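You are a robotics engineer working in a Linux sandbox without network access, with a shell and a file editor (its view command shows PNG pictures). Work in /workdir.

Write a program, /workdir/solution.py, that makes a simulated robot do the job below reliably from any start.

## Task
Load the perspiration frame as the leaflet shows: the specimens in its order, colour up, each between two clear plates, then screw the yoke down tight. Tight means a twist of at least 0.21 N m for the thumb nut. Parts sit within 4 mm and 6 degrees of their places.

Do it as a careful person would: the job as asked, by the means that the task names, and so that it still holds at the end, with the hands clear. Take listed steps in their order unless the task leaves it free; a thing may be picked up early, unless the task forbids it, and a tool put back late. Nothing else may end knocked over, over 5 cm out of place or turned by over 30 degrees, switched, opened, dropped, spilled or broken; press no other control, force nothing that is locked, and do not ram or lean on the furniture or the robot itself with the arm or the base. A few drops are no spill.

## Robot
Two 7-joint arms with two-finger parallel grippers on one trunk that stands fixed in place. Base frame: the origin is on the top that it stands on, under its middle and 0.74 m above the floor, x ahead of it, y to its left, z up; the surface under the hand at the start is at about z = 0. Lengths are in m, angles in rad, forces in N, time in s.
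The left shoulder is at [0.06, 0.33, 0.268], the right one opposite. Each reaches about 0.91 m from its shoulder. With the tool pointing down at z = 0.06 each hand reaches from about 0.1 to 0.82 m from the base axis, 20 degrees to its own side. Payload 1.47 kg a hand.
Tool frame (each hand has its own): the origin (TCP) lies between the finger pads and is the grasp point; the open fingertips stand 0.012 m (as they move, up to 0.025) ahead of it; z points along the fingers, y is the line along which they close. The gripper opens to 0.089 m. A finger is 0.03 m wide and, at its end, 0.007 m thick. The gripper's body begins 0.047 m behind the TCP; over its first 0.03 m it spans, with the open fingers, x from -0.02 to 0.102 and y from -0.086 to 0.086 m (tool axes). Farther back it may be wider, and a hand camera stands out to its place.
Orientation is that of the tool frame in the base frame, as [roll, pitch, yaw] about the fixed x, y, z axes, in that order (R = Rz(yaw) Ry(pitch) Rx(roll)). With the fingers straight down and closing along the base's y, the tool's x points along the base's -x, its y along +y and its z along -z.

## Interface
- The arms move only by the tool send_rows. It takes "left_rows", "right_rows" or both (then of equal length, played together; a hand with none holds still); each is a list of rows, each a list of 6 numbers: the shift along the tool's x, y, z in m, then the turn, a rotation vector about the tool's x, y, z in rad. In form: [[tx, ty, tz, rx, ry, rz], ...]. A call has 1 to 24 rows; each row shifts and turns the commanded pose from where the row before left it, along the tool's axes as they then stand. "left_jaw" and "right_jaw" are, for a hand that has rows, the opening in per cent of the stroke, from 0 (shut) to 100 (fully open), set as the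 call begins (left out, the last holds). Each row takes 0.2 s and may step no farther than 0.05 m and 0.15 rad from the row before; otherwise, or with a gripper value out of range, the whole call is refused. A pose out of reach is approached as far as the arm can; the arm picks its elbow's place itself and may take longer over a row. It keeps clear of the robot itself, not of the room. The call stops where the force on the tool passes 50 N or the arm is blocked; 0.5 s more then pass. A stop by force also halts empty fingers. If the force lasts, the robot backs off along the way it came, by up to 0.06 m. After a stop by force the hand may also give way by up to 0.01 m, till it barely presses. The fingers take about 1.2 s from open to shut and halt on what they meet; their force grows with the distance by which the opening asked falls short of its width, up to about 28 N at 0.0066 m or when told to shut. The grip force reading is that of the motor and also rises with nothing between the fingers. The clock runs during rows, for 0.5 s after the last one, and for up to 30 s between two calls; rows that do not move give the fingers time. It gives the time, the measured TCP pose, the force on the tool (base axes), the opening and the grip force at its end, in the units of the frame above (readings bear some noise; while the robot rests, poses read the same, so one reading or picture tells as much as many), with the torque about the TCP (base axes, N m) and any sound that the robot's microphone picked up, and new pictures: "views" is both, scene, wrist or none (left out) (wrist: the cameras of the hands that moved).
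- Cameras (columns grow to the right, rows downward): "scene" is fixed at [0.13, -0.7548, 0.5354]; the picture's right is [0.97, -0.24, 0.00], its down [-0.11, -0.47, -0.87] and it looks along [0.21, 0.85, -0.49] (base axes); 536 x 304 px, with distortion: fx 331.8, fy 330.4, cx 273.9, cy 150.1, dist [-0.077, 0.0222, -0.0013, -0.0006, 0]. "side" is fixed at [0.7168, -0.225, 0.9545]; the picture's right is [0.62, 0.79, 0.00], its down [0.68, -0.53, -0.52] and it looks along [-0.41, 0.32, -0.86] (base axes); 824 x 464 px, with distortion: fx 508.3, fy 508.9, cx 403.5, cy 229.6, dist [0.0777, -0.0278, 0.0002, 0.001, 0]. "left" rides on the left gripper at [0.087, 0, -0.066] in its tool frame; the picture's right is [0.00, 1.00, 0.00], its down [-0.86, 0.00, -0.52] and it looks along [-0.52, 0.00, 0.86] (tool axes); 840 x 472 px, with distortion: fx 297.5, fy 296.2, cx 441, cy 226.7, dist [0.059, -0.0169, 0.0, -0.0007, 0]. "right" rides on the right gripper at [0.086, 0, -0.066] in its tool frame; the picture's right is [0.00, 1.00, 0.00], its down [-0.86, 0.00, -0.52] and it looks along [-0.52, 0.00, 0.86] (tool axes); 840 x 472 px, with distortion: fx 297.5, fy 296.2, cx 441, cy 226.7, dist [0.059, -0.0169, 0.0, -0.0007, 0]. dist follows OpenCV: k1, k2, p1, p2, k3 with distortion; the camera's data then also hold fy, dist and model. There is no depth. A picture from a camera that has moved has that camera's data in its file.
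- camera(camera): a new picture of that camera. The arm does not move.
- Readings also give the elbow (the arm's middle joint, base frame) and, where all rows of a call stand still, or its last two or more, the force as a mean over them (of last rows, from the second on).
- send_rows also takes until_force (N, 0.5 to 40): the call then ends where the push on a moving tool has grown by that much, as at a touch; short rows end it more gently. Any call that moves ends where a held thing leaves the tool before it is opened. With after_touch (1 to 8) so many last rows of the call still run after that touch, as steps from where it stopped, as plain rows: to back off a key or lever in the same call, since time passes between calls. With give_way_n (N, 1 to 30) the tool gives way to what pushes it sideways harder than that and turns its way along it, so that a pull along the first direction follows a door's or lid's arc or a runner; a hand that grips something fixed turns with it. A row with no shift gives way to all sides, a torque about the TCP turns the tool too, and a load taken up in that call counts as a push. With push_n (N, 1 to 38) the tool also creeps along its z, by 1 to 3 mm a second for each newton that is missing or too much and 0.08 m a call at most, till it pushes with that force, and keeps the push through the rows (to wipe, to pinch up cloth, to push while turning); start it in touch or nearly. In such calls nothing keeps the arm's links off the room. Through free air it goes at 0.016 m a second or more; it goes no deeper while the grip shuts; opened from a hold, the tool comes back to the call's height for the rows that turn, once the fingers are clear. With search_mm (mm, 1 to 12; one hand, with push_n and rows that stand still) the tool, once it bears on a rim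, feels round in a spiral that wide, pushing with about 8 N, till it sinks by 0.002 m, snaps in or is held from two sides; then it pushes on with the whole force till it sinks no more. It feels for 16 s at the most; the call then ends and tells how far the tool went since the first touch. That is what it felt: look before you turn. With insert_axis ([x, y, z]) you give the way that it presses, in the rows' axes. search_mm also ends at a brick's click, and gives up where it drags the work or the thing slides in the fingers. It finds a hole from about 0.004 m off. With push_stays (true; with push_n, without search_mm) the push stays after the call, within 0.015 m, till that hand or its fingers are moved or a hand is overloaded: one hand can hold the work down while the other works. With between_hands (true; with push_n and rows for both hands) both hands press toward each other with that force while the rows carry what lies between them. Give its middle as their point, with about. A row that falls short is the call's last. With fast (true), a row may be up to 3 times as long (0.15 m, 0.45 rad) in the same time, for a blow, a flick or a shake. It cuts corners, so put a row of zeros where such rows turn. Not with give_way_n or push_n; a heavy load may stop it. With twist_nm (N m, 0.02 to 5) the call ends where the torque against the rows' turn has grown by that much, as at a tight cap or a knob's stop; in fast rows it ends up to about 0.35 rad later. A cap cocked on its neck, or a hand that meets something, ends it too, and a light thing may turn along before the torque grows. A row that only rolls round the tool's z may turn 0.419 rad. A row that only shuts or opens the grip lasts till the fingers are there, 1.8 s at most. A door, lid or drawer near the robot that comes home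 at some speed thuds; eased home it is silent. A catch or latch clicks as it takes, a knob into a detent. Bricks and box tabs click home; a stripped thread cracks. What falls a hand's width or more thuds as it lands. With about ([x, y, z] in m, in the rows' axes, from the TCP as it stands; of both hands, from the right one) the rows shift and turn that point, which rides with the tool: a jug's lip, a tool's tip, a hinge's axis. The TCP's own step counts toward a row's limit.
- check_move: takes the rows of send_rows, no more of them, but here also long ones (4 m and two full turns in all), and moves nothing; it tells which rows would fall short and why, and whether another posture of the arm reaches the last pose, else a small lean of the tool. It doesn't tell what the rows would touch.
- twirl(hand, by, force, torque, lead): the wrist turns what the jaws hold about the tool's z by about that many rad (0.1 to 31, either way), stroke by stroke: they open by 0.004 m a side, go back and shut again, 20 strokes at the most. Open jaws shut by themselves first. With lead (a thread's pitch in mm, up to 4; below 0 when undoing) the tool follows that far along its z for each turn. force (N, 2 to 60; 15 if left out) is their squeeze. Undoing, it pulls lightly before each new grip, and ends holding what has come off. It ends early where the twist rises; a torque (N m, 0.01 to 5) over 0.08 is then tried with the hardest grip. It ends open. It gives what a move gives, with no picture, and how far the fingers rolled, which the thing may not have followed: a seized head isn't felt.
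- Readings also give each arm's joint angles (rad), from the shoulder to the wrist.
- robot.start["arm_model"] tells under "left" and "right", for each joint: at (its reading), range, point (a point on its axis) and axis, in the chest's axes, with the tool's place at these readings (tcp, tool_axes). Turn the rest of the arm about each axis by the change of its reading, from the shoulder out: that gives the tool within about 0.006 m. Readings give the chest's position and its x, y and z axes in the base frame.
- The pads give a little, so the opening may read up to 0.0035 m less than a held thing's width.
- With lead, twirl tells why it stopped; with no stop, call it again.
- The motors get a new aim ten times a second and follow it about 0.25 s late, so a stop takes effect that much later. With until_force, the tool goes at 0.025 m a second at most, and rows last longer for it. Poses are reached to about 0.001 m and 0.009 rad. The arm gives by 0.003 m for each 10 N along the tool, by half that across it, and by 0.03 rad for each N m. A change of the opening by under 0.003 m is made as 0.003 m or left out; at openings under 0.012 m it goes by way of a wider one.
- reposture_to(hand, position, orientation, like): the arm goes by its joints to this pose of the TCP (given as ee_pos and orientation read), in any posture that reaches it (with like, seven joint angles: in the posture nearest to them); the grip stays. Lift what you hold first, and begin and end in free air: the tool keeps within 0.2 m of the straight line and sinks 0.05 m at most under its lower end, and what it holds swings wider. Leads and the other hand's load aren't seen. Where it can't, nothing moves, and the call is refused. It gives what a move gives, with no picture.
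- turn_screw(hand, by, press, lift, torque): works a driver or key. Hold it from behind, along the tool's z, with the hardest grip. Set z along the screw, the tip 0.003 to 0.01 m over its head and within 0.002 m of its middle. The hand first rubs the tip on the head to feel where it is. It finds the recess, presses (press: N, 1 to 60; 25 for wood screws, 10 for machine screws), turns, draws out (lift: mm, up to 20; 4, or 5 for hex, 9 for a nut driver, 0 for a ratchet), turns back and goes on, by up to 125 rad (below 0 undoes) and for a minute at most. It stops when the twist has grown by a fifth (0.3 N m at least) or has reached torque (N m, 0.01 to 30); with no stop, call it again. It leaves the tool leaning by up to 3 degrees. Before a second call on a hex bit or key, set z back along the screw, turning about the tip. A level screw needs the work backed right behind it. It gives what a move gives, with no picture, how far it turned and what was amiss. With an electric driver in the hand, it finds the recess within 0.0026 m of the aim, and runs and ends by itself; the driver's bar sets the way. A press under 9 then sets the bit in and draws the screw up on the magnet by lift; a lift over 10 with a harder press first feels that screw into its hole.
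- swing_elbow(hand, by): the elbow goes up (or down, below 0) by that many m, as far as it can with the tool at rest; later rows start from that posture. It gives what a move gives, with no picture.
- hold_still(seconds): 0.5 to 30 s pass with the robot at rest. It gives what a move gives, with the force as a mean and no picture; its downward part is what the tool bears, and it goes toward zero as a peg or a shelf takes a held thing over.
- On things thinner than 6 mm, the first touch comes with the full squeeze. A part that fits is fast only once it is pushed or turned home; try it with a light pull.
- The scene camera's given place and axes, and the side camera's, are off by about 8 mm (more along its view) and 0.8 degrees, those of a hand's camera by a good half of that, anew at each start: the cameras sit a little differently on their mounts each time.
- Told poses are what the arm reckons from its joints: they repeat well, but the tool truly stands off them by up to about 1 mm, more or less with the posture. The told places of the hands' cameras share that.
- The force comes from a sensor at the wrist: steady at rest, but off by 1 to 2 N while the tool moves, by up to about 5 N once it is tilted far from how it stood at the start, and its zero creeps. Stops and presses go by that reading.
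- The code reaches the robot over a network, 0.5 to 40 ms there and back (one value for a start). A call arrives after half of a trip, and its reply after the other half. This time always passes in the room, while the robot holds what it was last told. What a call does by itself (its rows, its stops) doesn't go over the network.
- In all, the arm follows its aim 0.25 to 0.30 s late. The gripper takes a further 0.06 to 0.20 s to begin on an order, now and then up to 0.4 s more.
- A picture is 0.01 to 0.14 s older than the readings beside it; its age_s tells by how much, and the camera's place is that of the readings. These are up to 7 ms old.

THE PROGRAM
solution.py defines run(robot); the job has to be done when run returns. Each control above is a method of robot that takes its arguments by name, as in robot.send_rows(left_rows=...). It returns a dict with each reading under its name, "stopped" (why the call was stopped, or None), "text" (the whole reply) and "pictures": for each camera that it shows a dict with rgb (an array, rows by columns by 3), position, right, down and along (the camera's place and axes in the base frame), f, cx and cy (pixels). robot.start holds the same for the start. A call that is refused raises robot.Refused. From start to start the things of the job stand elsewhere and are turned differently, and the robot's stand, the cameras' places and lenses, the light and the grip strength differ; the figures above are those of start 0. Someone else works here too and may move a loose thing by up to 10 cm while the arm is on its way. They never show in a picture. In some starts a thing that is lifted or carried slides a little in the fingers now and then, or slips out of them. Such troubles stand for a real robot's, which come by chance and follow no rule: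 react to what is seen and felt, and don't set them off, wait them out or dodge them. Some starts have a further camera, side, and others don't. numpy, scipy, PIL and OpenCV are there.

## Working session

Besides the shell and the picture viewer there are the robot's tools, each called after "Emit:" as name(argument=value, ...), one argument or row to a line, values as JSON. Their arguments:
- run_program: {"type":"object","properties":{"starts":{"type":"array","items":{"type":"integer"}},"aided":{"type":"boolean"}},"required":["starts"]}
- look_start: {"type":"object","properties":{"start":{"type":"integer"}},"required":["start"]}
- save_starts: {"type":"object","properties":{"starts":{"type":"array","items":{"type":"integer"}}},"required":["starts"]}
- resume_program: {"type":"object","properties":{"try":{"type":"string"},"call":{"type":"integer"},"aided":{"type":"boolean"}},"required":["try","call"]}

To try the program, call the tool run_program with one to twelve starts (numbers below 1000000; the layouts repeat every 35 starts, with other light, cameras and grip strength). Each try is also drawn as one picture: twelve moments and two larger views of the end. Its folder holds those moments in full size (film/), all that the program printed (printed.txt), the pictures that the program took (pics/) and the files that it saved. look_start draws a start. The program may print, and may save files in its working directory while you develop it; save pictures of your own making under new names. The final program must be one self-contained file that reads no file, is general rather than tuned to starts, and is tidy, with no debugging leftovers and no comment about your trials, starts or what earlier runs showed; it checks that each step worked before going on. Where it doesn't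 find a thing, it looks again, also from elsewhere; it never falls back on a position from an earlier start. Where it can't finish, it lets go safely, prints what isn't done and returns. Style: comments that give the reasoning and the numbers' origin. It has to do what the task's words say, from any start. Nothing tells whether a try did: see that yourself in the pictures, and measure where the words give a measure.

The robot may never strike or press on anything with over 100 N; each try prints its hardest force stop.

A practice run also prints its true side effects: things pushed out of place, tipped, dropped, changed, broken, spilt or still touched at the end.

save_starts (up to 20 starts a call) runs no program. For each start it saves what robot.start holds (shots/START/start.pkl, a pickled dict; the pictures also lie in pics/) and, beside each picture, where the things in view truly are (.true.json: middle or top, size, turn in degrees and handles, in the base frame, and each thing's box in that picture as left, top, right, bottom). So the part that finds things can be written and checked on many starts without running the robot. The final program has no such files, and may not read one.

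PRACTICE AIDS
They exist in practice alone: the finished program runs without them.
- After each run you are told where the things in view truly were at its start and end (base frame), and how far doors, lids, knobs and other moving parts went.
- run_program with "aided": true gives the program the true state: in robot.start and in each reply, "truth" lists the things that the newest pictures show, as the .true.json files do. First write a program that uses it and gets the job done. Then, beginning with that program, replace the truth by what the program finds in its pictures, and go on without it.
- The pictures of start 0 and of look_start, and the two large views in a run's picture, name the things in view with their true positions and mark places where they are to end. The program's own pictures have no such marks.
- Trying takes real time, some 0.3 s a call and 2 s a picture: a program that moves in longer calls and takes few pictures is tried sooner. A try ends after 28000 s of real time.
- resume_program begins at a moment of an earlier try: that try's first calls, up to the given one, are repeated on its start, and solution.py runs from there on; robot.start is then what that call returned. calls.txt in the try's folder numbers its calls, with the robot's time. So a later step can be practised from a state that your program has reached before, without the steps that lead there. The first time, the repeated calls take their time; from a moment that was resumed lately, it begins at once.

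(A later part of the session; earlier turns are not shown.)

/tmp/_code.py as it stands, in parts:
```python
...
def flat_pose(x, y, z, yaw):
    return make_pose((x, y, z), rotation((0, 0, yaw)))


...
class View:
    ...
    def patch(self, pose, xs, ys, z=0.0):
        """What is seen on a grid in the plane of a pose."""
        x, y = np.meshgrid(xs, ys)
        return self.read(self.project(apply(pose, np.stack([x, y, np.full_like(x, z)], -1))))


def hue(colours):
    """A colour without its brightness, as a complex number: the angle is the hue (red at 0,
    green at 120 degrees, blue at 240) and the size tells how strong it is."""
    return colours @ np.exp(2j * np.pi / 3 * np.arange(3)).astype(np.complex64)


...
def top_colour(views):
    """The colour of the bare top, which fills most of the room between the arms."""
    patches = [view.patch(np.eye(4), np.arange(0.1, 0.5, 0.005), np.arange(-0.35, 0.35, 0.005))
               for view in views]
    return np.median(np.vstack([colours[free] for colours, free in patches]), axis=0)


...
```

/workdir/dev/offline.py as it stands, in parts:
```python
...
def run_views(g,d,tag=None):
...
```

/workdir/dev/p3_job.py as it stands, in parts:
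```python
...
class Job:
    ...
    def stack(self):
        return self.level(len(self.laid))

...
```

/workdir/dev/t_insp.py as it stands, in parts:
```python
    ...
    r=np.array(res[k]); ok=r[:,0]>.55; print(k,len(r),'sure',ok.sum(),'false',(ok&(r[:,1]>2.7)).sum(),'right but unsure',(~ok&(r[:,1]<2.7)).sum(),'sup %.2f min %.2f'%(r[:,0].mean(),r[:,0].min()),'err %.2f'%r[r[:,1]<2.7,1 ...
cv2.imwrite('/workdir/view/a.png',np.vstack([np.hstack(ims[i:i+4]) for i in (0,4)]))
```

```bash
cd /workdir; cat dev/p2c_fit.py dev/p2d_fallen.py dev/hook.py dev/main_dev.py dev/resume.py; cat dev/t_show.py dev/t_v.py tools/sumr.py
```

```text
# ----------------------------------------------------------------------------------------------
# Measuring a part to a fraction of a millimetre
# ----------------------------------------------------------------------------------------------
def circle(x, z, radius, count):
    angles = np.arange(count) * 2 * np.pi / count
    ring = np.c_[np.cos(angles), np.sin(angles), 0 * angles]
    return (x, 0, z) + radius * ring, ring


def wireframe(kind, eye):
    """Points on the edges of a part that show from eye (given in the part's axes), and the
    level direction square to the edge at each. The chamfer shows as part of a side. A side
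    that faces the eye ends at its foot, which the eye can't make out on a clear plate."""
    if kind is NUT:
        foot, outward = circle(0, NUT_HUB, kind.width / 2, 40)
        top = circle(0, kind.thickness - 0.0002, kind.width / 2 - kind.chamfer, 40)[0]
        facing = ((eye - foot) * outward).sum(1, keepdims=True) > 0
        pieces = [(np.where(facing, foot, top), outward),
                  circle(0, kind.thickness, NUT_BORE / 2, 32)]
        return tuple(np.vstack(a) for a in zip(*pieces))
    pieces = []
    for axis, sign in itertools.product((0, 1), (1, -1)):
        out, run = np.roll((kind.length / 2, kind.width / 2), -axis)
        outward, along = sign * np.eye(3)[axis], np.eye(3)[1 - axis]
        count = 44 if kind is FRAME else 24         # of a loaded frame only the corners may show
        line = out * outward + np.linspace(-1, 1, count)[:, None] * (run - 0.002) * along
        top = line + (0, 0, kind.thickness) - kind.chamfer * outward
        foot = line + (0, 0, kind.chamfer)
        sight = eye - out * outward
        spread = sight @ outward / (sight @ sight) * kind.thickness    # the side's width in rad
        if spread <= 0 or kind is PLATE:
            edges = [top]
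        else:       # under four pixels apart, the two edges blur into one
            edges = [top, foot] if spread > 0.013 else [(top + foot) / 2]
        pieces += [(edge, np.tile(outward, (len(edge), 1))) for edge in edges]
    if kind is YOKE:
        pieces += [circle(x, kind.thickness, YOKE_BORE / 2, 16) for x in (STUD_X, -STUD_X)]
    return tuple(np.vstack(a) for a in zip(*pieces))


class Edges:
    """How sharply the colour changes across a part's outline, for each point of the outline
    and each offset from it in half pixels."""

    def __init__(self, view, kind, pose, spans):
        eye = apply(inverse(pose), view.camera[:3, 3])
        points, outward = wireframe(kind, eye)
        pixels = view.project(apply(pose, points))
        along = view.project(apply(pose, points + 1e-4 * np.cross(outward, (0, 0, 1)))) - pixels
        along /= np.linalg.norm(along, axis=1, keepdims=True) + 1e-9
        across = along[:, ::-1] * (1, -1)        # outward, for a part seen from above
        # Pixels across the edge for each m or rad that the part moves by.
        rates = np.stack([((view.project(apply(pose @ nudge(step), points)) - pixels) * across)
                          .sum(1) / 1e-4 for step in 1e-4 * np.eye(6)], 1)
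        self.reach = int(2 * min(70, (np.abs(rates) @ spans).max()) + 24)
        offsets = np.arange(-self.reach - 2, self.reach + 3) / 2
        lines = pixels[:, None] + offsets[:, None] * across[:, None]
        reads = [view.read(lines + k * along[:, None]) for k in (-1.5, 0, 1.5)]
        colours = np.mean([np.exp(c) for c, _ in reads], axis=0)
        free = reads[1][1][:, 4:] & reads[1][1][:, :-4]
        fall = colours[:, :-4] - colours[:, 4:]
        self.slope = np.linalg.norm(fall, axis=-1) * free
        if kind in SPECIMENS:       # mostly where its colour ends: steel may glint beside it
            self.slope = 1.5 * np.abs(hue(fall)) * free + 0.2 * self.slope
        elif kind is PLATE:         # a side that shows is darker than the face
            self.slope *= (fall.sum(-1) > 0) | (((eye - points) * outward).sum(1) < 0)[:, None]
        # Grain makes steps of up to 4 % of the brightness; a plate's edge makes 10 to 30 %.
        step = np.maximum(self.slope / np.linalg.norm(colours[:, 2:-2], axis=-1) - 0.04, 0)
        ridge = self.slope >= cv2.dilate(self.slope, np.ones((1, 5)))
        self.ridges = (ridge * step / (step + 0.06)).astype(np.float32)
        if kind in SPECIMENS:       # its stitches make edges too, but with webbing beyond them
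            webbing = has_hue(np.log(colours[:, 2:-2]), kind.hue, 0.2, 20).astype(np.float32)
            self.ridges *= np.roll(cv2.blur(webbing, (13, 1)), -12, 1) < 0.4
        self.shown = free[:, self.reach]
        self.points, self.outward, self.pixels = points, outward, pixels
        self.across, self.rates = across, rates

    def best_change(self, spans, blur):
        """The change of pose, from a grid, that brings the most points onto edges. Returns
        the grid's steps as well."""
        steps = blur / np.percentile(np.abs(self.rates), 90, axis=0).clip(1)
        axes = [np.arange(-n, n + 1) * step for step, n in zip(steps, np.rint(spans / steps))]
        changes = np.stack(np.meshgrid(*axes), -1).reshape(-1, 6).astype(np.float32)
        spread = np.max([np.roll(self.ridges, k, 1) * (1 - (k / (2 * blur + 1)) ** 2)
                         for k in range(-2 * blur, 2 * blur + 1)], axis=0)
        spread[:, [0, -1]] = 0
        score = np.zeros(len(changes))
        for profile, rate in zip(spread, self.rates):
            score += profile.take(np.rint(2 * changes @ rate).astype(int) + self.reach, mode="clip")
        score -= 2 * ((changes / np.maximum(spans, steps)) ** 2).sum(1)     # ties go to the nearer
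        return changes[score.argmax()], steps

    def offsets(self, within=2.5):
        """The offset in pixels of the clearest edge close to each point, and its weight."""
        near = np.arange(-int(2 * within), int(2 * within) + 1)
        weighed = self.ridges[:, self.reach + near] * (1 - (near / (2 * within + 1)) ** 2)
        rows, at = np.arange(len(weighed)), self.reach + near[weighed.argmax(1)]
        before, top, after = (self.slope[rows, at + k] for k in (-1, 0, 1))
        between_cells = 0.5 * (before - after) / np.minimum(before - 2 * top + after, -1e-6)
        return (at - self.reach + between_cells.clip(-1, 1)) / 2, weighed.max(1) * self.shown


def polish(views, kind, pose, play):
    """Draw a part's outline onto the edges next to it, by least squares within the play. Returns
    the pose and the share of the outline that bears it out."""
    moved, play = np.zeros(6), np.array(play, float)
    for tolerance in (4.0, 2.5, 1.5, 1.0, 0.8):
        edges = [Edges(view, kind, pose, np.zeros(6)) for view in views]
        offsets, weights = np.hstack([e.offsets(tolerance + 1.5) for e in edges])
        weights = weights / (1 + (offsets / tolerance) ** 2) ** 2
        rates = np.vstack([e.rates for e in edges]) * play
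        normal = rates.T * weights @ rates + np.eye(6)
        change = np.linalg.solve(normal, rates.T @ (weights * offsets) - moved)
        pose, moved = pose @ nudge(change * play), moved + change
    # Both the length and the width have to be borne out, by eight points each at the least.
    hits = (np.abs(offsets) < 1.2) & (weights > 0.12)
    groups = np.vstack([e.shown[:, None] & (np.abs(e.outward[:, :2]) > 0.7) for e in edges]).T
    return pose, min(hits[group].sum() / max(8, group.sum()) for group in groups)


def measure(view, kind, pose, spans, play=(0,) * 6):
    """Fit a part's outline to a view. The pose may be off by spans (shifts and turns in the
    part's axes), which a grid is searched for, and by the smaller play."""
    spans, play = np.array(spans, float), np.maximum(spans, play)
    for blur in (3, 1):
        change, steps = Edges(view, kind, pose, spans).best_change(spans, blur)
        pose, spans = pose @ nudge(change), np.minimum(spans, 1.5 * steps)
    return polish([view], kind, pose, play)


def fit_mount(arm, views, poses):
    """The camera's place on the tool with which the frame's outline, as fitted in each view
    by itself, comes out at one level place in all of them. Returns the two places, and what
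    is left of the misfit in pixels."""
    marks = []
    for view, pose in zip(views, poses):
        edges = Edges(view, FRAME, pose, np.zeros(6))
        offsets, weights = edges.offsets()
        good = (weights > 0.3) & (np.abs(offsets) < 1.2)
        seen = edges.pixels + offsets[:, None] * edges.across
        # A fit may have the frame either way round.
        turn = flat_pose(0, 0, 0, np.pi * np.rint((heading(pose) - heading(poses[0])) / np.pi))
        marks.append((view, apply(turn, edges.points[good]), seen[good], edges.across[good]))

    def misfit(unknown):
        frame, mount = flat_pose(*unknown[6:8], 0, unknown[8]), arm.mount @ nudge(unknown[:6])
        errors = [((view.project(apply(frame, points), view.tool @ mount) - seen) * across).sum(1)
                  for view, points, seen, across in marks]
        # The mount is off by some 4 mm and 0.4 degrees. The two dozen points of a side share
        # the arm's own error of half a pixel, so against that each is worth only 2.5 pixels.
        return np.concatenate(errors + [2.5 * unknown[:6] / np.repeat((0.004, 0.007), 3)])

    guess = np.r_[np.zeros(6), poses[0][:2, 3], heading(poses[0])]
    result = least_squares(misfit, guess, x_scale=0.001)
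    return (arm.mount @ nudge(result.x[:6]), flat_pose(*result.x[6:8], 0, result.x[8]),
            np.percentile(np.abs(result.fun), 80))


# ----------------------------------------------------------------------------------------------
# Finding a part that has fallen, and may lie tilted on anything
# ----------------------------------------------------------------------------------------------
def corners(length, width, low, high):
    return np.array(list(itertools.product((length / 2, -length / 2), (width / 2, -width / 2),
                                           (low, high))))


class Clues:
    """What a view says for and against poses of a part, as maps that are quick to read."""

    def __init__(self, view, kind, others):
        self.view, self.kind = view, kind
        colours = view.log - view.arm.cast
        strength = np.abs(hue(colours))
        if kind is PLATE:           # against it speaks only the bare top; the rest may shine through
            bare = (strength < 0.08) & (colours.mean(-1) < view.arm.shade + 0.35)
            face = np.where(has_hue(colours, kind.hue, 0.08, 20) & (strength < 0.5), 1, -0.1 - bare)
        elif kind is PRESSURE_PLATE:
            face = np.where(strength < 0.1, (colours.mean(-1) - view.arm.shade) / 0.5 - 0.4, -1)
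        else:
            face = np.where(has_hue(colours, kind.hue, 0.25), 1, -1)
        ceiling = np.ones(face.shape, np.float32)
        for box in others:          # their colours are accounted for
            cv2.fillConvexPoly(ceiling, view.hull(box), 0.1)
        self.face = face.clip(-1, ceiling).astype(np.float32) * view.free
        self.dark = np.clip((view.arm.shade - colours.mean(-1)) / 0.2, -1, 1) * (strength < 0.1)
        slopes = np.stack([cv2.Sobel(view.log, -1, 1 - axis, axis, scale=0.25) for axis in (0, 1)])
        turned = [np.linalg.norm(np.tensordot((-np.sin(a), np.cos(a)), slopes, 1), axis=-1) / 3 ** 0.5
                  for a in np.arange(8) * np.pi / 8]
        free = cv2.erode(view.free, np.ones((3, 3)))
        self.sharp = [np.clip((turned[k] - 0.7 * turned[k - 4] - 0.03) / 0.08, 0, 1) * free
                      for k in range(8)]
        self.edges = None
        along = np.linspace(-0.4, 0.4, 6)
        outline = [(side, k) for side in (-0.5, 0.5) for k in along]
        outline += [(k, side) for side, k in outline]
        inside = list(itertools.product(along, (-0.3, 0.3)))
        self.points = np.c_[np.array(outline + inside) * (kind.length, kind.width),
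                            np.full(36, kind.thickness)]
        if kind is PRESSURE_PLATE:
            self.points = np.vstack([self.points, [(x, 0, BOSS_TOP) for x in (BOSS_X, -BOSS_X)]])

    def blur(self, radius):
        wide = np.ones((2 * (radius // 2) + 1,) * 2)
        self.edges = np.stack([cv2.GaussianBlur(cv2.dilate(edge, wide), (0, 0), radius / 2)
                               for edge in self.sharp])

    def score(self, places, turns):
        """Up to 1 for an outline that lies on edges of its own direction, and as much for a
        face that covers the part's colour and no other."""
        pixels = self.view.project(self.points @ turns.transpose(0, 2, 1) + places[:, None])
        column, row = np.rint(pixels).astype(int).clip(0, np.subtract(self.face.shape, 1)[::-1]).T
        runs = pixels[:, 5:24:6] - pixels[:, 0:24:6]
        direction = np.rint(np.arctan2(runs[..., 1], runs[..., 0]) * 8 / np.pi).astype(int) % 8
        sides = self.edges[direction.T.repeat(6, 0), row[:24], column[:24]].reshape(4, 6, -1).mean(1)
        sight = self.view.camera[:3, 3] - places
        facing = (turns[:, :, 2] * sight).sum(1) / np.linalg.norm(sight, axis=1)
        face = self.face[row[24:36], column[24:36]].mean(0)
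        if self.kind is PRESSURE_PLATE:
            face = (face + self.dark[row[36:], column[36:]].mean(0)) / 2
        return (0.75 * sides.mean(0) + 0.25 * sides.min(0) + face) * facing.clip(0.01) ** 0.5


def locate(views, kind, place, others, ground, hints):
    """The pose of a part within 0.15 m of a place that all the views agree on, or None. Random
    poses that keep above the ground are scored on blurred edges, and the best of them climb on
    ever sharper ones. The hints are likely poses, which are weighed in any case."""
    clues = [Clues(view, kind, others) for view in views]
    dice = np.random.default_rng(0)
    underside = np.array(list(itertools.product(*np.outer((kind.length, kind.width),
                                                          (-0.5, 0, 0.5)), [0])))

    def height(places, turns):
        points = underside @ turns.transpose(0, 2, 1) + places[:, None]
        return (points[..., 2] - ground(points)).min(1)

    def score(places, turns):
        return sum(clue.score(places, turns) for clue in clues) / len(clues)

    count = 50000
    tilts = dice.normal(size=(count, 3)) * dice.choice((0.03, 0.2, 0.5), (count, 1)) * (1, 1, 0)
    yaws = dice.uniform(0, np.pi, (count, 1)) * (0, 0, 1)
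    turns = (Rotation.from_rotvec(tilts) * Rotation.from_rotvec(yaws)).as_matrix()
    places = np.c_[place[:2] + dice.uniform(-0.15, 0.15, (count, 2)), np.zeros(count)]
    places[:, 2] = 0.06 * dice.random(count) ** 3 - height(places, turns)
    for radius, keep, step in ((9, 240, 0.006), (5, 120, 0.003), (3, 60, 0.002), (1, 40, 0.001)):
        for clue in clues:
            clue.blur(radius)
        best = np.argsort(-score(places, turns))[:keep]
        places, turns = places[best], turns[best]
        for _ in range(10):
            moves = dice.normal(size=(keep, 24, 6)) * step * dice.random((keep, 24, 1))
            moves[:, 0] = 0
            spins = Rotation.from_rotvec(moves[..., 3:].reshape(-1, 3) * (45, 25, 20))
            turns = turns.repeat(24, 0) @ spins.as_matrix()
            places = (places[:, None] + moves[..., :3]).reshape(-1, 3)
            places[:, 2] += np.maximum(0, -0.002 - height(places, turns))
            best = score(places, turns).reshape(keep, 24).argmax(1) + 24 * np.arange(keep)
            places, turns = places[best], turns[best]
    poses = list(hints)
    for k in np.argsort(-score(places, turns)):
        if all(np.linalg.norm(places[k] - p[:3, 3]) + 0.05 * np.linalg.norm(turns[k, :, 2] - p[:3, 2])
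               > 0.004 for p in poses):
            poses.append(make_pose(places[k], turns[k]))
    found = []
    for pose in poses[:len(hints) + 8]:
        pose, support = polish(views, kind, pose, (.002, .002, .002, .05, .03, .03))
        single = pose[None, :3, 3], pose[None, :3, :3]
        log('    cand', round(support, 2), round(score(*single)[0], 2), six(pose)[:3], np.degrees(np.arcsin(pose[2, :2])))  #DBG
        if height(*single) > -0.003:
            found.append(Part(kind, pose, support + score(*single)[0], fallen=True))
    return max(found, key=lambda part: part.score, default=None)

# ---- development logging
import pickle, time, builtins
def say(*a):
    with open('log.txt','a') as f: builtins.print(*a,file=f)
class Spy:
    def __init__(s, robot):
        s.r=robot; s.start=robot.start; s.Refused=robot.Refused; s.log=[]; s.tag=''; s.n=0; s.count={}; s.truth=robot.start.get('truth'); s.state={}
        s.note(robot.start)
        global SPY; SPY=s
    def note(s,rep):
        if rep.get('truth'): s.truth=rep['truth']
        s.state.update({k:v for k,v in rep.items() if k not in('pictures','arm_model','text','truth')})
        for cam,p in rep.get('pictures',{}).items():
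            k=s.count[cam]=s.count.get(cam,-1)+1
            s.log.append(dict({a:b for a,b in p.items() if a!='rgb'},cam=cam,k=k,n=s.n,tag=s.tag,state=dict(s.state),truth=rep.get('truth')))
    def __getattr__(s,name):
        def f(**k):
            s.n+=1
            if name=='camera':
                import sys; f=sys._getframe(2); s.tag=f.f_code.co_name
            rep=getattr(s.r,name)(**k); s.note(rep)
            if rep['stopped'] and 'as much as was asked' not in rep['stopped']: say('  [%d] %s stopped: %s'%(s.n,name,rep['stopped'].split(';')[0]))
            elif rep['stopped'] and VERBOSE: h='left' if 'left_rows' in k else 'right'; say('  [%d] touch z=%.1f'%(s.n,1000*rep[h+'_ee_pos'][2]),rep[h+'_ft_force'],rep[h+'_torque'],rep['stopped'][:22])
            if name=='reposture_to' and np.abs(np.subtract(k['like'],rep[k['hand']+'_joint angles'])).max()>0.05: say('  [%d] reposture'%s.n,k['hand'],np.round(k['like'],2),rep[k['hand']+'_joint angles'])
            if name=='check_move' and 'short' in rep['text']: say('  [%d] check:'%s.n,rep['text'].split('(row')[-1][:75])
            for l in rep['text'].split('\n'):
                if any(w in l.split(':')[0] for w in('sound','hear','micro')): say('  [%d]'%s.n,l)
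            return rep
        return f
    def save(s): pickle.dump(s.log,open('log.pkl','wb'))

np.set_printoptions(precision=2,suppress=True,linewidth=200)
SPY=None; VERBOSE=False
NM={'frame':'frame base','clear plate':'acrylic plate','pressure plate':'pressure plate','yoke':'yoke bar','thumb nut':'thumb nut'}
def six(p): return np.r_[p[:3,3]*1000,np.degrees(rotation_vector(p[:3,:3]))].round(1)
def log(*a,truth=None,view=None):
    x=[]
    if truth and SPY and SPY.truth:
        k,p=truth; c=[t for t in SPY.truth if t['name']==NM.get(k.name,'webbing specimen')]
        if c:
            t=min(c,key=lambda t:np.linalg.norm(np.array(t['centre'])-p[:3,3])); d=apply(inverse(p),t['centre'])*1000
            x=['| true',d[:2].round(1),'foot %.1f'%(t['foot_top_z'][0]*1000-p[2,3]*1000),'yaw %.1f'%np.degrees(wrap(2*(np.radians(t['yaw'])-heading(p)))/2),'tilt',t['tilt']]
    say('[%d]'%(SPY.n if SPY else 0),*a,*x)

STATES={}
def dump(job):
    names=lambda k:k.name
    st={k:v for k,v in SPY.start.items() if k not in('truth','text')}
    st['pictures']={c:{k:v for k,v in p.items() if k!='rgb'} for c,p in st['pictures'].items()}
    STATES[SPY.n]=dict(start=st,wanted={k.name:v for k,v in job.wanted.items()},parts=[(p.kind.name,p.pose,p.score,p.fallen) for p in job.parts],laid=[k.name for k in job.laid],plan=[k.name for k in getattr(job,'plan',[])],homes=job.homes,loads=[a.load and a.load.name for a in job.pilot.arms],
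        attrs={k:v for k,v in vars(job).items() if isinstance(v,(float,int,np.ndarray))},leaflet=job.pilot.leaflet,readings=dict(SPY.state),
        arms=[(a.mount,a.calibrated,a.cast) for a in job.pilot.arms])
    pickle.dump(STATES,open('states.pkl','wb'))
def restore(robot,S):
    K={k.name:k for k in KIT}; now=dict(robot.start); spy=Spy(robot); spy.start=S['start']; job=Job(spy)
    job.pilot.arms[0].readings.update(S['readings']); job.pilot.arms[0].readings.update(now)
    spy.state.update(S['readings'])
    job.wanted={K[k]:v for k,v in S['wanted'].items()}; job.parts=[Part(K[k],*r) for k,*r in S['parts']]
    job.laid=[K[k] for k in S['laid']]; job.plan=[K[k] for k in S['plan']]; job.homes=S['homes']
    for a,l in zip(job.pilot.arms,S['loads']): a.load=K.get(l); a.target=a.pose
    vars(job).update(S['attrs']); job.pilot.set_room(S['leaflet'])
    for a,(m,c,t) in zip(job.pilot.arms,S['arms']): a.mount,a.calibrated,a.cast=m,c,t
    return spy,job

def run(robot):
    robot=Spy(robot); job=Job(robot); t=time.time()
    try: job.work(); print('DONE')
    except Trouble as e: print('TROUBLE',e); dump(job)
    finally:
        robot.save(); print('real',round(time.time()-t))
# usage: resume.py run_dir call main_file  -> builds solution.py with the state embedded
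import sys,pickle,base64,zlib,subprocess
d,n,main=sys.argv[1],int(sys.argv[2]),sys.argv[3]
S=pickle.load(open(d+'/states.pkl','rb')); print(list(S)); S=S[n]
open('/workdir/dev/_resume.py','w').write("\nimport base64,zlib\nSAVED=pickle.loads(zlib.decompress(base64.b64decode(%r)))\n"%base64.b64encode(zlib.compress(pickle.dumps(S)))+open('/workdir/dev/'+main).read())
subprocess.run(['sh','/workdir/dev/build.sh','_resume.py'])
import sys; sys.path.insert(0,'/workdir/dev')
from t_fit import *
import re
def load_run(d):
    vs=run_views(g,d)
    for a in {v.arm for v in vs}:
        m=top_colour([v for v in vs if v.arm is a and v.meta['tag']=='look_around']); a.cast=m-m.mean(); a.shade=m.mean()
    for l in open(d+'/log.txt' if os.path.exists(d+'/log.txt') else d+'/printed.txt'):
        m=re.search(r'calibrated (\w+) \S+ \[(.*?)\]',l)
        if m:
            x=np.array(m[2].split(),float); a=[v.arm for v in vs if v.arm.side==m[1]][0]; a.mount=a.mount@nudge(np.r_[x[:3]/1000,np.radians(x[3:])])
    return {v.meta['n']:v for v in vs}
def crop(v,items,box=(270,10),k=2,size=(300,400)):
    im=cv2.resize(bgr(v),None,fx=k,fy=k,interpolation=cv2.INTER_CUBIC)
    for kd,p in items: draw(im,v,kd,p,k)
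    return im[k*box[1]:k*(box[1]+size[1]),k*box[0]:k*(box[0]+size[0])]
def load_resumed(d,sd,n):
    """views of a resumed try; sd,n: folder and key of the dumped state"""
    S=pickle.load(open(sd+'/states.pkl','rb'))[n]; L=pickle.load(open(d+'/log.pkl','rb')); rd=dict(S['start'])
    arms={c:Arm(Fake(S['start']),rd,c) for c in('left','right')}
    for a,(m,c,t) in zip(arms.values(),S['arms']): a.mount,a.calibrated,a.cast=m,c,t
    out={}
    for c in arms:
        Lc=[l for l in L if l['cam']==c and l['n']>0]; fs=sorted(glob.glob(f"{d}/pics/*_{c}.png"))[-len(Lc):]
        for l,f in zip(Lc,fs):
            rd.update(l['state']); v=View(arms[c],dict(l,rgb=cv2.imread(f)[...,::-1])); v.meta=l; v.file=f; out[l['n']]=v
    return out,S
import sys; sys.path.insert(0,'/workdir/dev')
from t_show import *
# usage: t_v.py out run:call run:call ...
ims=[]; R={}
for a in sys.argv[2:]:
    r,n=a.split(':'); d='/workdir/runs/'+r
    if d not in R: R[d]=load_run(d)
    v=R[d][int(n)]; im=cv2.imread(v.file); cv2.putText(im,a,(5,20),0,.6,(0,255,255),2); ims.append(im)
while len(ims)%2: ims.append(ims[0]*0)
cv2.imwrite('/workdir/view/'+sys.argv[1]+'.png',np.vstack([np.hstack(ims[i:i+2]) for i in range(0,len(ims),2)]))
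import sys,glob,re
for pat in sys.argv[1:]:
  for d in sorted(glob.glob('/workdir/runs/'+pat+'_start*')):
    L=(open(d+'/log.txt').read()+open(d+'/printed.txt').read()).split('\n'); print('==',d.split('/')[-1],sum('LAY' in l for l in L),'lays',L[-2][:120])
    last=''
    for l in L:
        if 'LAY' in l: last=l
        hit=re.search(r'DROP|TROUBLE|Error|failed|stopped: (?!the twist)|sound|survey.*\(|search|RECOVER|NOTE',l)
        m=re.search(r'\]\s+(size|aim|frame|on stud) (?:[a-z ]*?)(\d\.\d+)',l)
        if m and float(m[2])<0.6: hit=True
        m=re.search(r'aim \S+ \[(.*?)\]',l)
        if m and max(abs(float(x)) for x in m[1].split())>2.5: hit=True
        m=re.search(r'laid \| true \[(.*?)\] foot (\S+) yaw (\S+)',l)
        if m and (max(abs(float(x)) for x in m[1].split())>2 or abs(float(m[2]))>1.6 or abs(float(m[3]))>2): hit=True
        m=re.search(r'lowered \[(.*?)\]',l)
        if m and abs(float(m[1].split()[2]))>3: hit=True
        if hit:
            if last: print('   ',last); last=''
            print('   ',l[:170])
```

```bash
cd /workdir; cat dev/t_far.py | head -40; cat dev/t_fit.py | head -40; cat dev/offline.py | head -60; ls runs | tail -50 | tr '\n' ' '; ls shots | tr '\n' ' '
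```

```text
import sys; sys.path.insert(0,'/workdir/dev')
from t_show import *
st=pickle.load(open('/workdir/shots/0/start.pkl','rb')); P=Pilot(Fake(st))
print(type(T),list(T)[:3]); 
for s in range(35):
    for t in T[s]:
        if t['name'] in('leaflet','plate rest'):
            if s in(4,10,22): print('   ',s,t['name'],t['centre'],t['yaw'],t['size'])
            continue
        c=np.array(t['centre']); r=[a.polar(c) for a in P.arms]; k=int(np.argmin([x[0] for x in r]))
        if r[k][0]>.66 or s in(4,10,22) and t['name']=='frame base':
            a=P.arms[k]; out=[]
            for z in(.035,.065,.14):
                for lean in np.radians(np.arange(0,60,2)):
                    p=hand_pose(*c[:2],z,r[k][1],lean)
                    if any(a.slack(q)>.05 for q in a.postures(p)[:1]): out.append(round(np.degrees(lean))); break
            print(s,t['name'],c[:2],a.side,'r %.3f (other %.2f)'%(r[k][0],r[1-k][0]),'axis-bearing %.0f'%np.degrees(wrap(2*(np.radians(t['yaw'])-r[k][1]))/2),'lean',out)
import sys,time; sys.path.insert(0,'/workdir/dev')
from offline import *
g=load_code(['p1_core.py','p2a_view.py','p2b_find.py','p2c_fit.py','p2d_fallen.py']); globals().update({k:v for k,v in g.items() if k[0]!='_'})
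np.set_printoptions(precision=2,suppress=True,linewidth=160)
def draw(im,v,kind,pose,k=1):
    e=Edges(v,kind,pose,np.zeros(6)); o,w=e.offsets()
    for p,oo,ww,sh in zip(e.pixels,o,w,e.shown):
        c=(0,255,0) if abs(oo)<1.2 and ww>0.1 else (0,0,255) if sh else (255,0,0)
        cv2.circle(im,(int(round((p[0]+.5)*k-.5)),int(round((p[1]+.5)*k-.5))),1,c,-1)
def six(p): return np.r_[p[:3,3]*1000,np.degrees(rotation_vector(p[:3,:3]))]
def old_views(d):
    L=pickle.load(open(d+'/log.pkl','rb')); st=pickle.load(open('/workdir/shots/0/start.pkl','rb')); rd=dict(st)
    arms={c:Arm(Fake(st),rd,c) for c in('left','right')}; out=[]
    for l in L:
        if l['cam'] in arms: rd.update(l['state']); v=View(arms[l['cam']],l); v.meta=l; out.append(v)
    return out
if __name__=='__main__':
    for d in('003','005','006'):
        try: print(d,[(i,v.meta['tag'],v.arm.side,v.camera[:3,3].round(2).tolist()) for i,v in enumerate(old_views(f'runs/{d}_start0'))])
        except Exception as e: print(d,e)
import sys,pickle,glob,json,os,numpy as np,cv2
sys.path.insert(0,'/workdir/tools')
from mont import mont
def load_code(parts):
    g={}; src=''.join(open('/workdir/dev/'+p).read() for p in parts); open('/tmp/_code.py','w').write(src); exec(compile(src,'/tmp/_code.py','exec'),g); return g
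T=pickle.load(open('/workdir/tools/allt.pkl','rb'))
class Fake:
    def __init__(s,st): s.start=st
def start_views(g,s):
    st=pickle.load(open(f'/workdir/shots/{s}/start.pkl','rb')); r=Fake(st); rd=dict(st)
    return [g['View'](g['Arm'](r,rd,c),st['pictures'][c]) for c in('left','right')]
def run_views(g,d,tag=None):
    L=pickle.load(open(d+'/log.pkl','rb')); st0=pickle.load(open('/workdir/shots/0/start.pkl','rb'))
    st=dict(L[0]['state']); st['arm_model']=st0['arm_model']; st['pictures']={l['cam']:l for l in L if l['k']==0}
    rd=dict(st); arms={c:g['Arm'](Fake(st),rd,c) for c in('left','right')}; out=[]
    for l in L:
        if l['cam'] not in arms or (tag and not l['tag'].startswith(tag)): continue
        fs=sorted(glob.glob(f"{d}/pics/*_{l['cam']}.png")); rgb=cv2.imread(fs[l['k']])[...,::-1]
        rd.update(l['state']); v=g['View'](arms[l['cam']],dict(l,rgb=rgb)); v.meta=l; v.file=fs[l['k']]; out.append(v)
    return out
def bgr(v): return np.clip(np.exp(v.log)-12,0,255).astype(np.uint8)[...,::-1].copy()
003_start0 004_start0 005_start0 006_start0 007_start0 008_start0 008_start10 008_start19 008_start22 008_start24 008_start26 008_start3 008_start4 008_start7 008_start9 009_start10 009_start20 009_start22 009_start23 009_start30 009_start32 009_start4 009_start6 010_start0 011_start0 012_start0 013_start0 014_start0 015_start0 016_start0 017_start0 018_start0 019_start0 020_start0 021_start1 021_start2 021_start3 021_start5 021_start6 021_start7 022_start5 023_start5 024_start1 024_start2 024_start3 024_start5 024_start6 024_start7 0 1 10 11 12 13 14 15 16 17 18 19 2 20 21 22 23 24 25 26 27 28 29 3 30 31 32 33 34 4 5 6 7 8 9 
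```

```bash
cd /workdir; python3 dev/t_far.py 2>&1 | cut -c1-150; cat > dev/t_bare.py <<'E'
import sys; sys.path.insert(0,'/workdir/dev')
from t_show import *
ims=[]
for r in sys.argv[1:]:
    d='/workdir/runs/'+r
    vs=[v for v in run_views(g,d) if v.meta['n']>0]
    vs=[v for v in vs if v.meta['tag']=='look_around'] or vs[:8]
    for a in {v.arm for v in vs}:
        m=top_colour([v for v in vs if v.arm is a]); a.cast=m-m.mean(); a.shade=m.mean()
    steps=np.arange(-130,131)*.005; L=[];C=[]
    for v in vs:
        c,f=v.patch(flat_pose(.4,0,0,0),steps,steps)
        odd=(np.abs(hue(c))>0.1)|(np.abs(c.mean(-1)-v.arm.shade)>0.3)
        L.append(np.ma.array(odd,mask=~f)); C.append(np.ma.array(c-v.arm.shade+4.6,mask=np.repeat(~f[...,None],3,2)))
    bare=np.ma.stack(L).mean(0).filled(1)<.5
    im=np.clip(np.exp(np.ma.median(np.ma.stack(C),0).filled(0))-12,0,255).astype(np.uint8)[...,::-1].copy()
    dist=cv2.distanceTransform(bare.astype(np.uint8),cv2.DIST_L2,3)*.005
    m=np.dstack([bare*120,bare*120+(dist>.085)*130,bare*120]).astype(np.uint8)
    cv2.putText(im,r,(3,12),0,.4,(0,255,255))
    ims.append(np.vstack([im,m]))
cv2.imwrite('/workdir/view/a.png',np.hstack(ims))
E
python3 dev/t_bare.py 024_start1 024_start3 024_start5 024_start6 009_start4 009_start10 009_start22
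```

```text
<class 'dict'> [0, 1, 2]
4 frame base [ 0.53 -0.11] right r 0.514 (other 0.64) axis-bearing 79 lean [0, 0, 0]
4 webbing specimen [ 0.82 -0.09] right r 0.794 (other 0.87) axis-bearing -89 lean [20, 18, 20]
4 webbing specimen [ 0.89 -0.07] right r 0.867 (other 0.92) axis-bearing -89 lean [46, 44, 42]
4 webbing specimen [ 0.75 -0.12] right r 0.721 (other 0.82) axis-bearing -89 lean [0, 0, 2]
4 thumb nut [0.72 0.04] left r 0.725 (other 0.76) axis-bearing 23 lean [0, 2, 4]
    4 plate rest [0.263, 0.129, 0.006] 0.0 [0.28, 0.078, 0.012]
    4 plate rest [0.287, -0.128, 0.006] 19.0 [0.28, 0.078, 0.012]
10 frame base [ 0.46 -0.15] right r 0.436 (other 0.63) axis-bearing -31 lean [0, 0, 0]
10 webbing specimen [ 0.76 -0.07] right r 0.749 (other 0.80) axis-bearing 69 lean [6, 6, 8]
10 webbing specimen [ 0.83 -0.07] right r 0.818 (other 0.87) axis-bearing 71 lean [28, 24, 26]
10 webbing specimen [ 0.69 -0.07] right r 0.682 (other 0.74) axis-bearing 67 lean [0, 0, 0]
    10 leaflet [0.578, 0.3, 0.133] -1.0 [0.42, 0.193, 0.265]
    10 plate rest [0.204, 0.119, 0.006] 2.0 [0.28, 0.078, 0.012]
22 frame base [ 0.43 -0.  ] right r 0.497 (other 0.50) axis-bearing -38 lean [0, 0, 0]
22 acrylic plate [0.78 0.18] left r 0.732 (other 0.88) axis-bearing -76 lean [2, 2, 4]
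22 acrylic plate [ 0.71 -0.11] right r 0.687 (other 0.79) axis-bearing 62 lean [0, 0, 0]
22 acrylic plate [ 0.8  -0.13] right r 0.767 (other 0.87) axis-bearing 65 lean [12, 12, 12]
    22 leaflet [0.382, -0.306, 0.133] -178.0 [0.42, 0.193, 0.265]
    22 plate rest [0.712, -0.112, 0.006] 170.0 [0.28, 0.078, 0.012]
```

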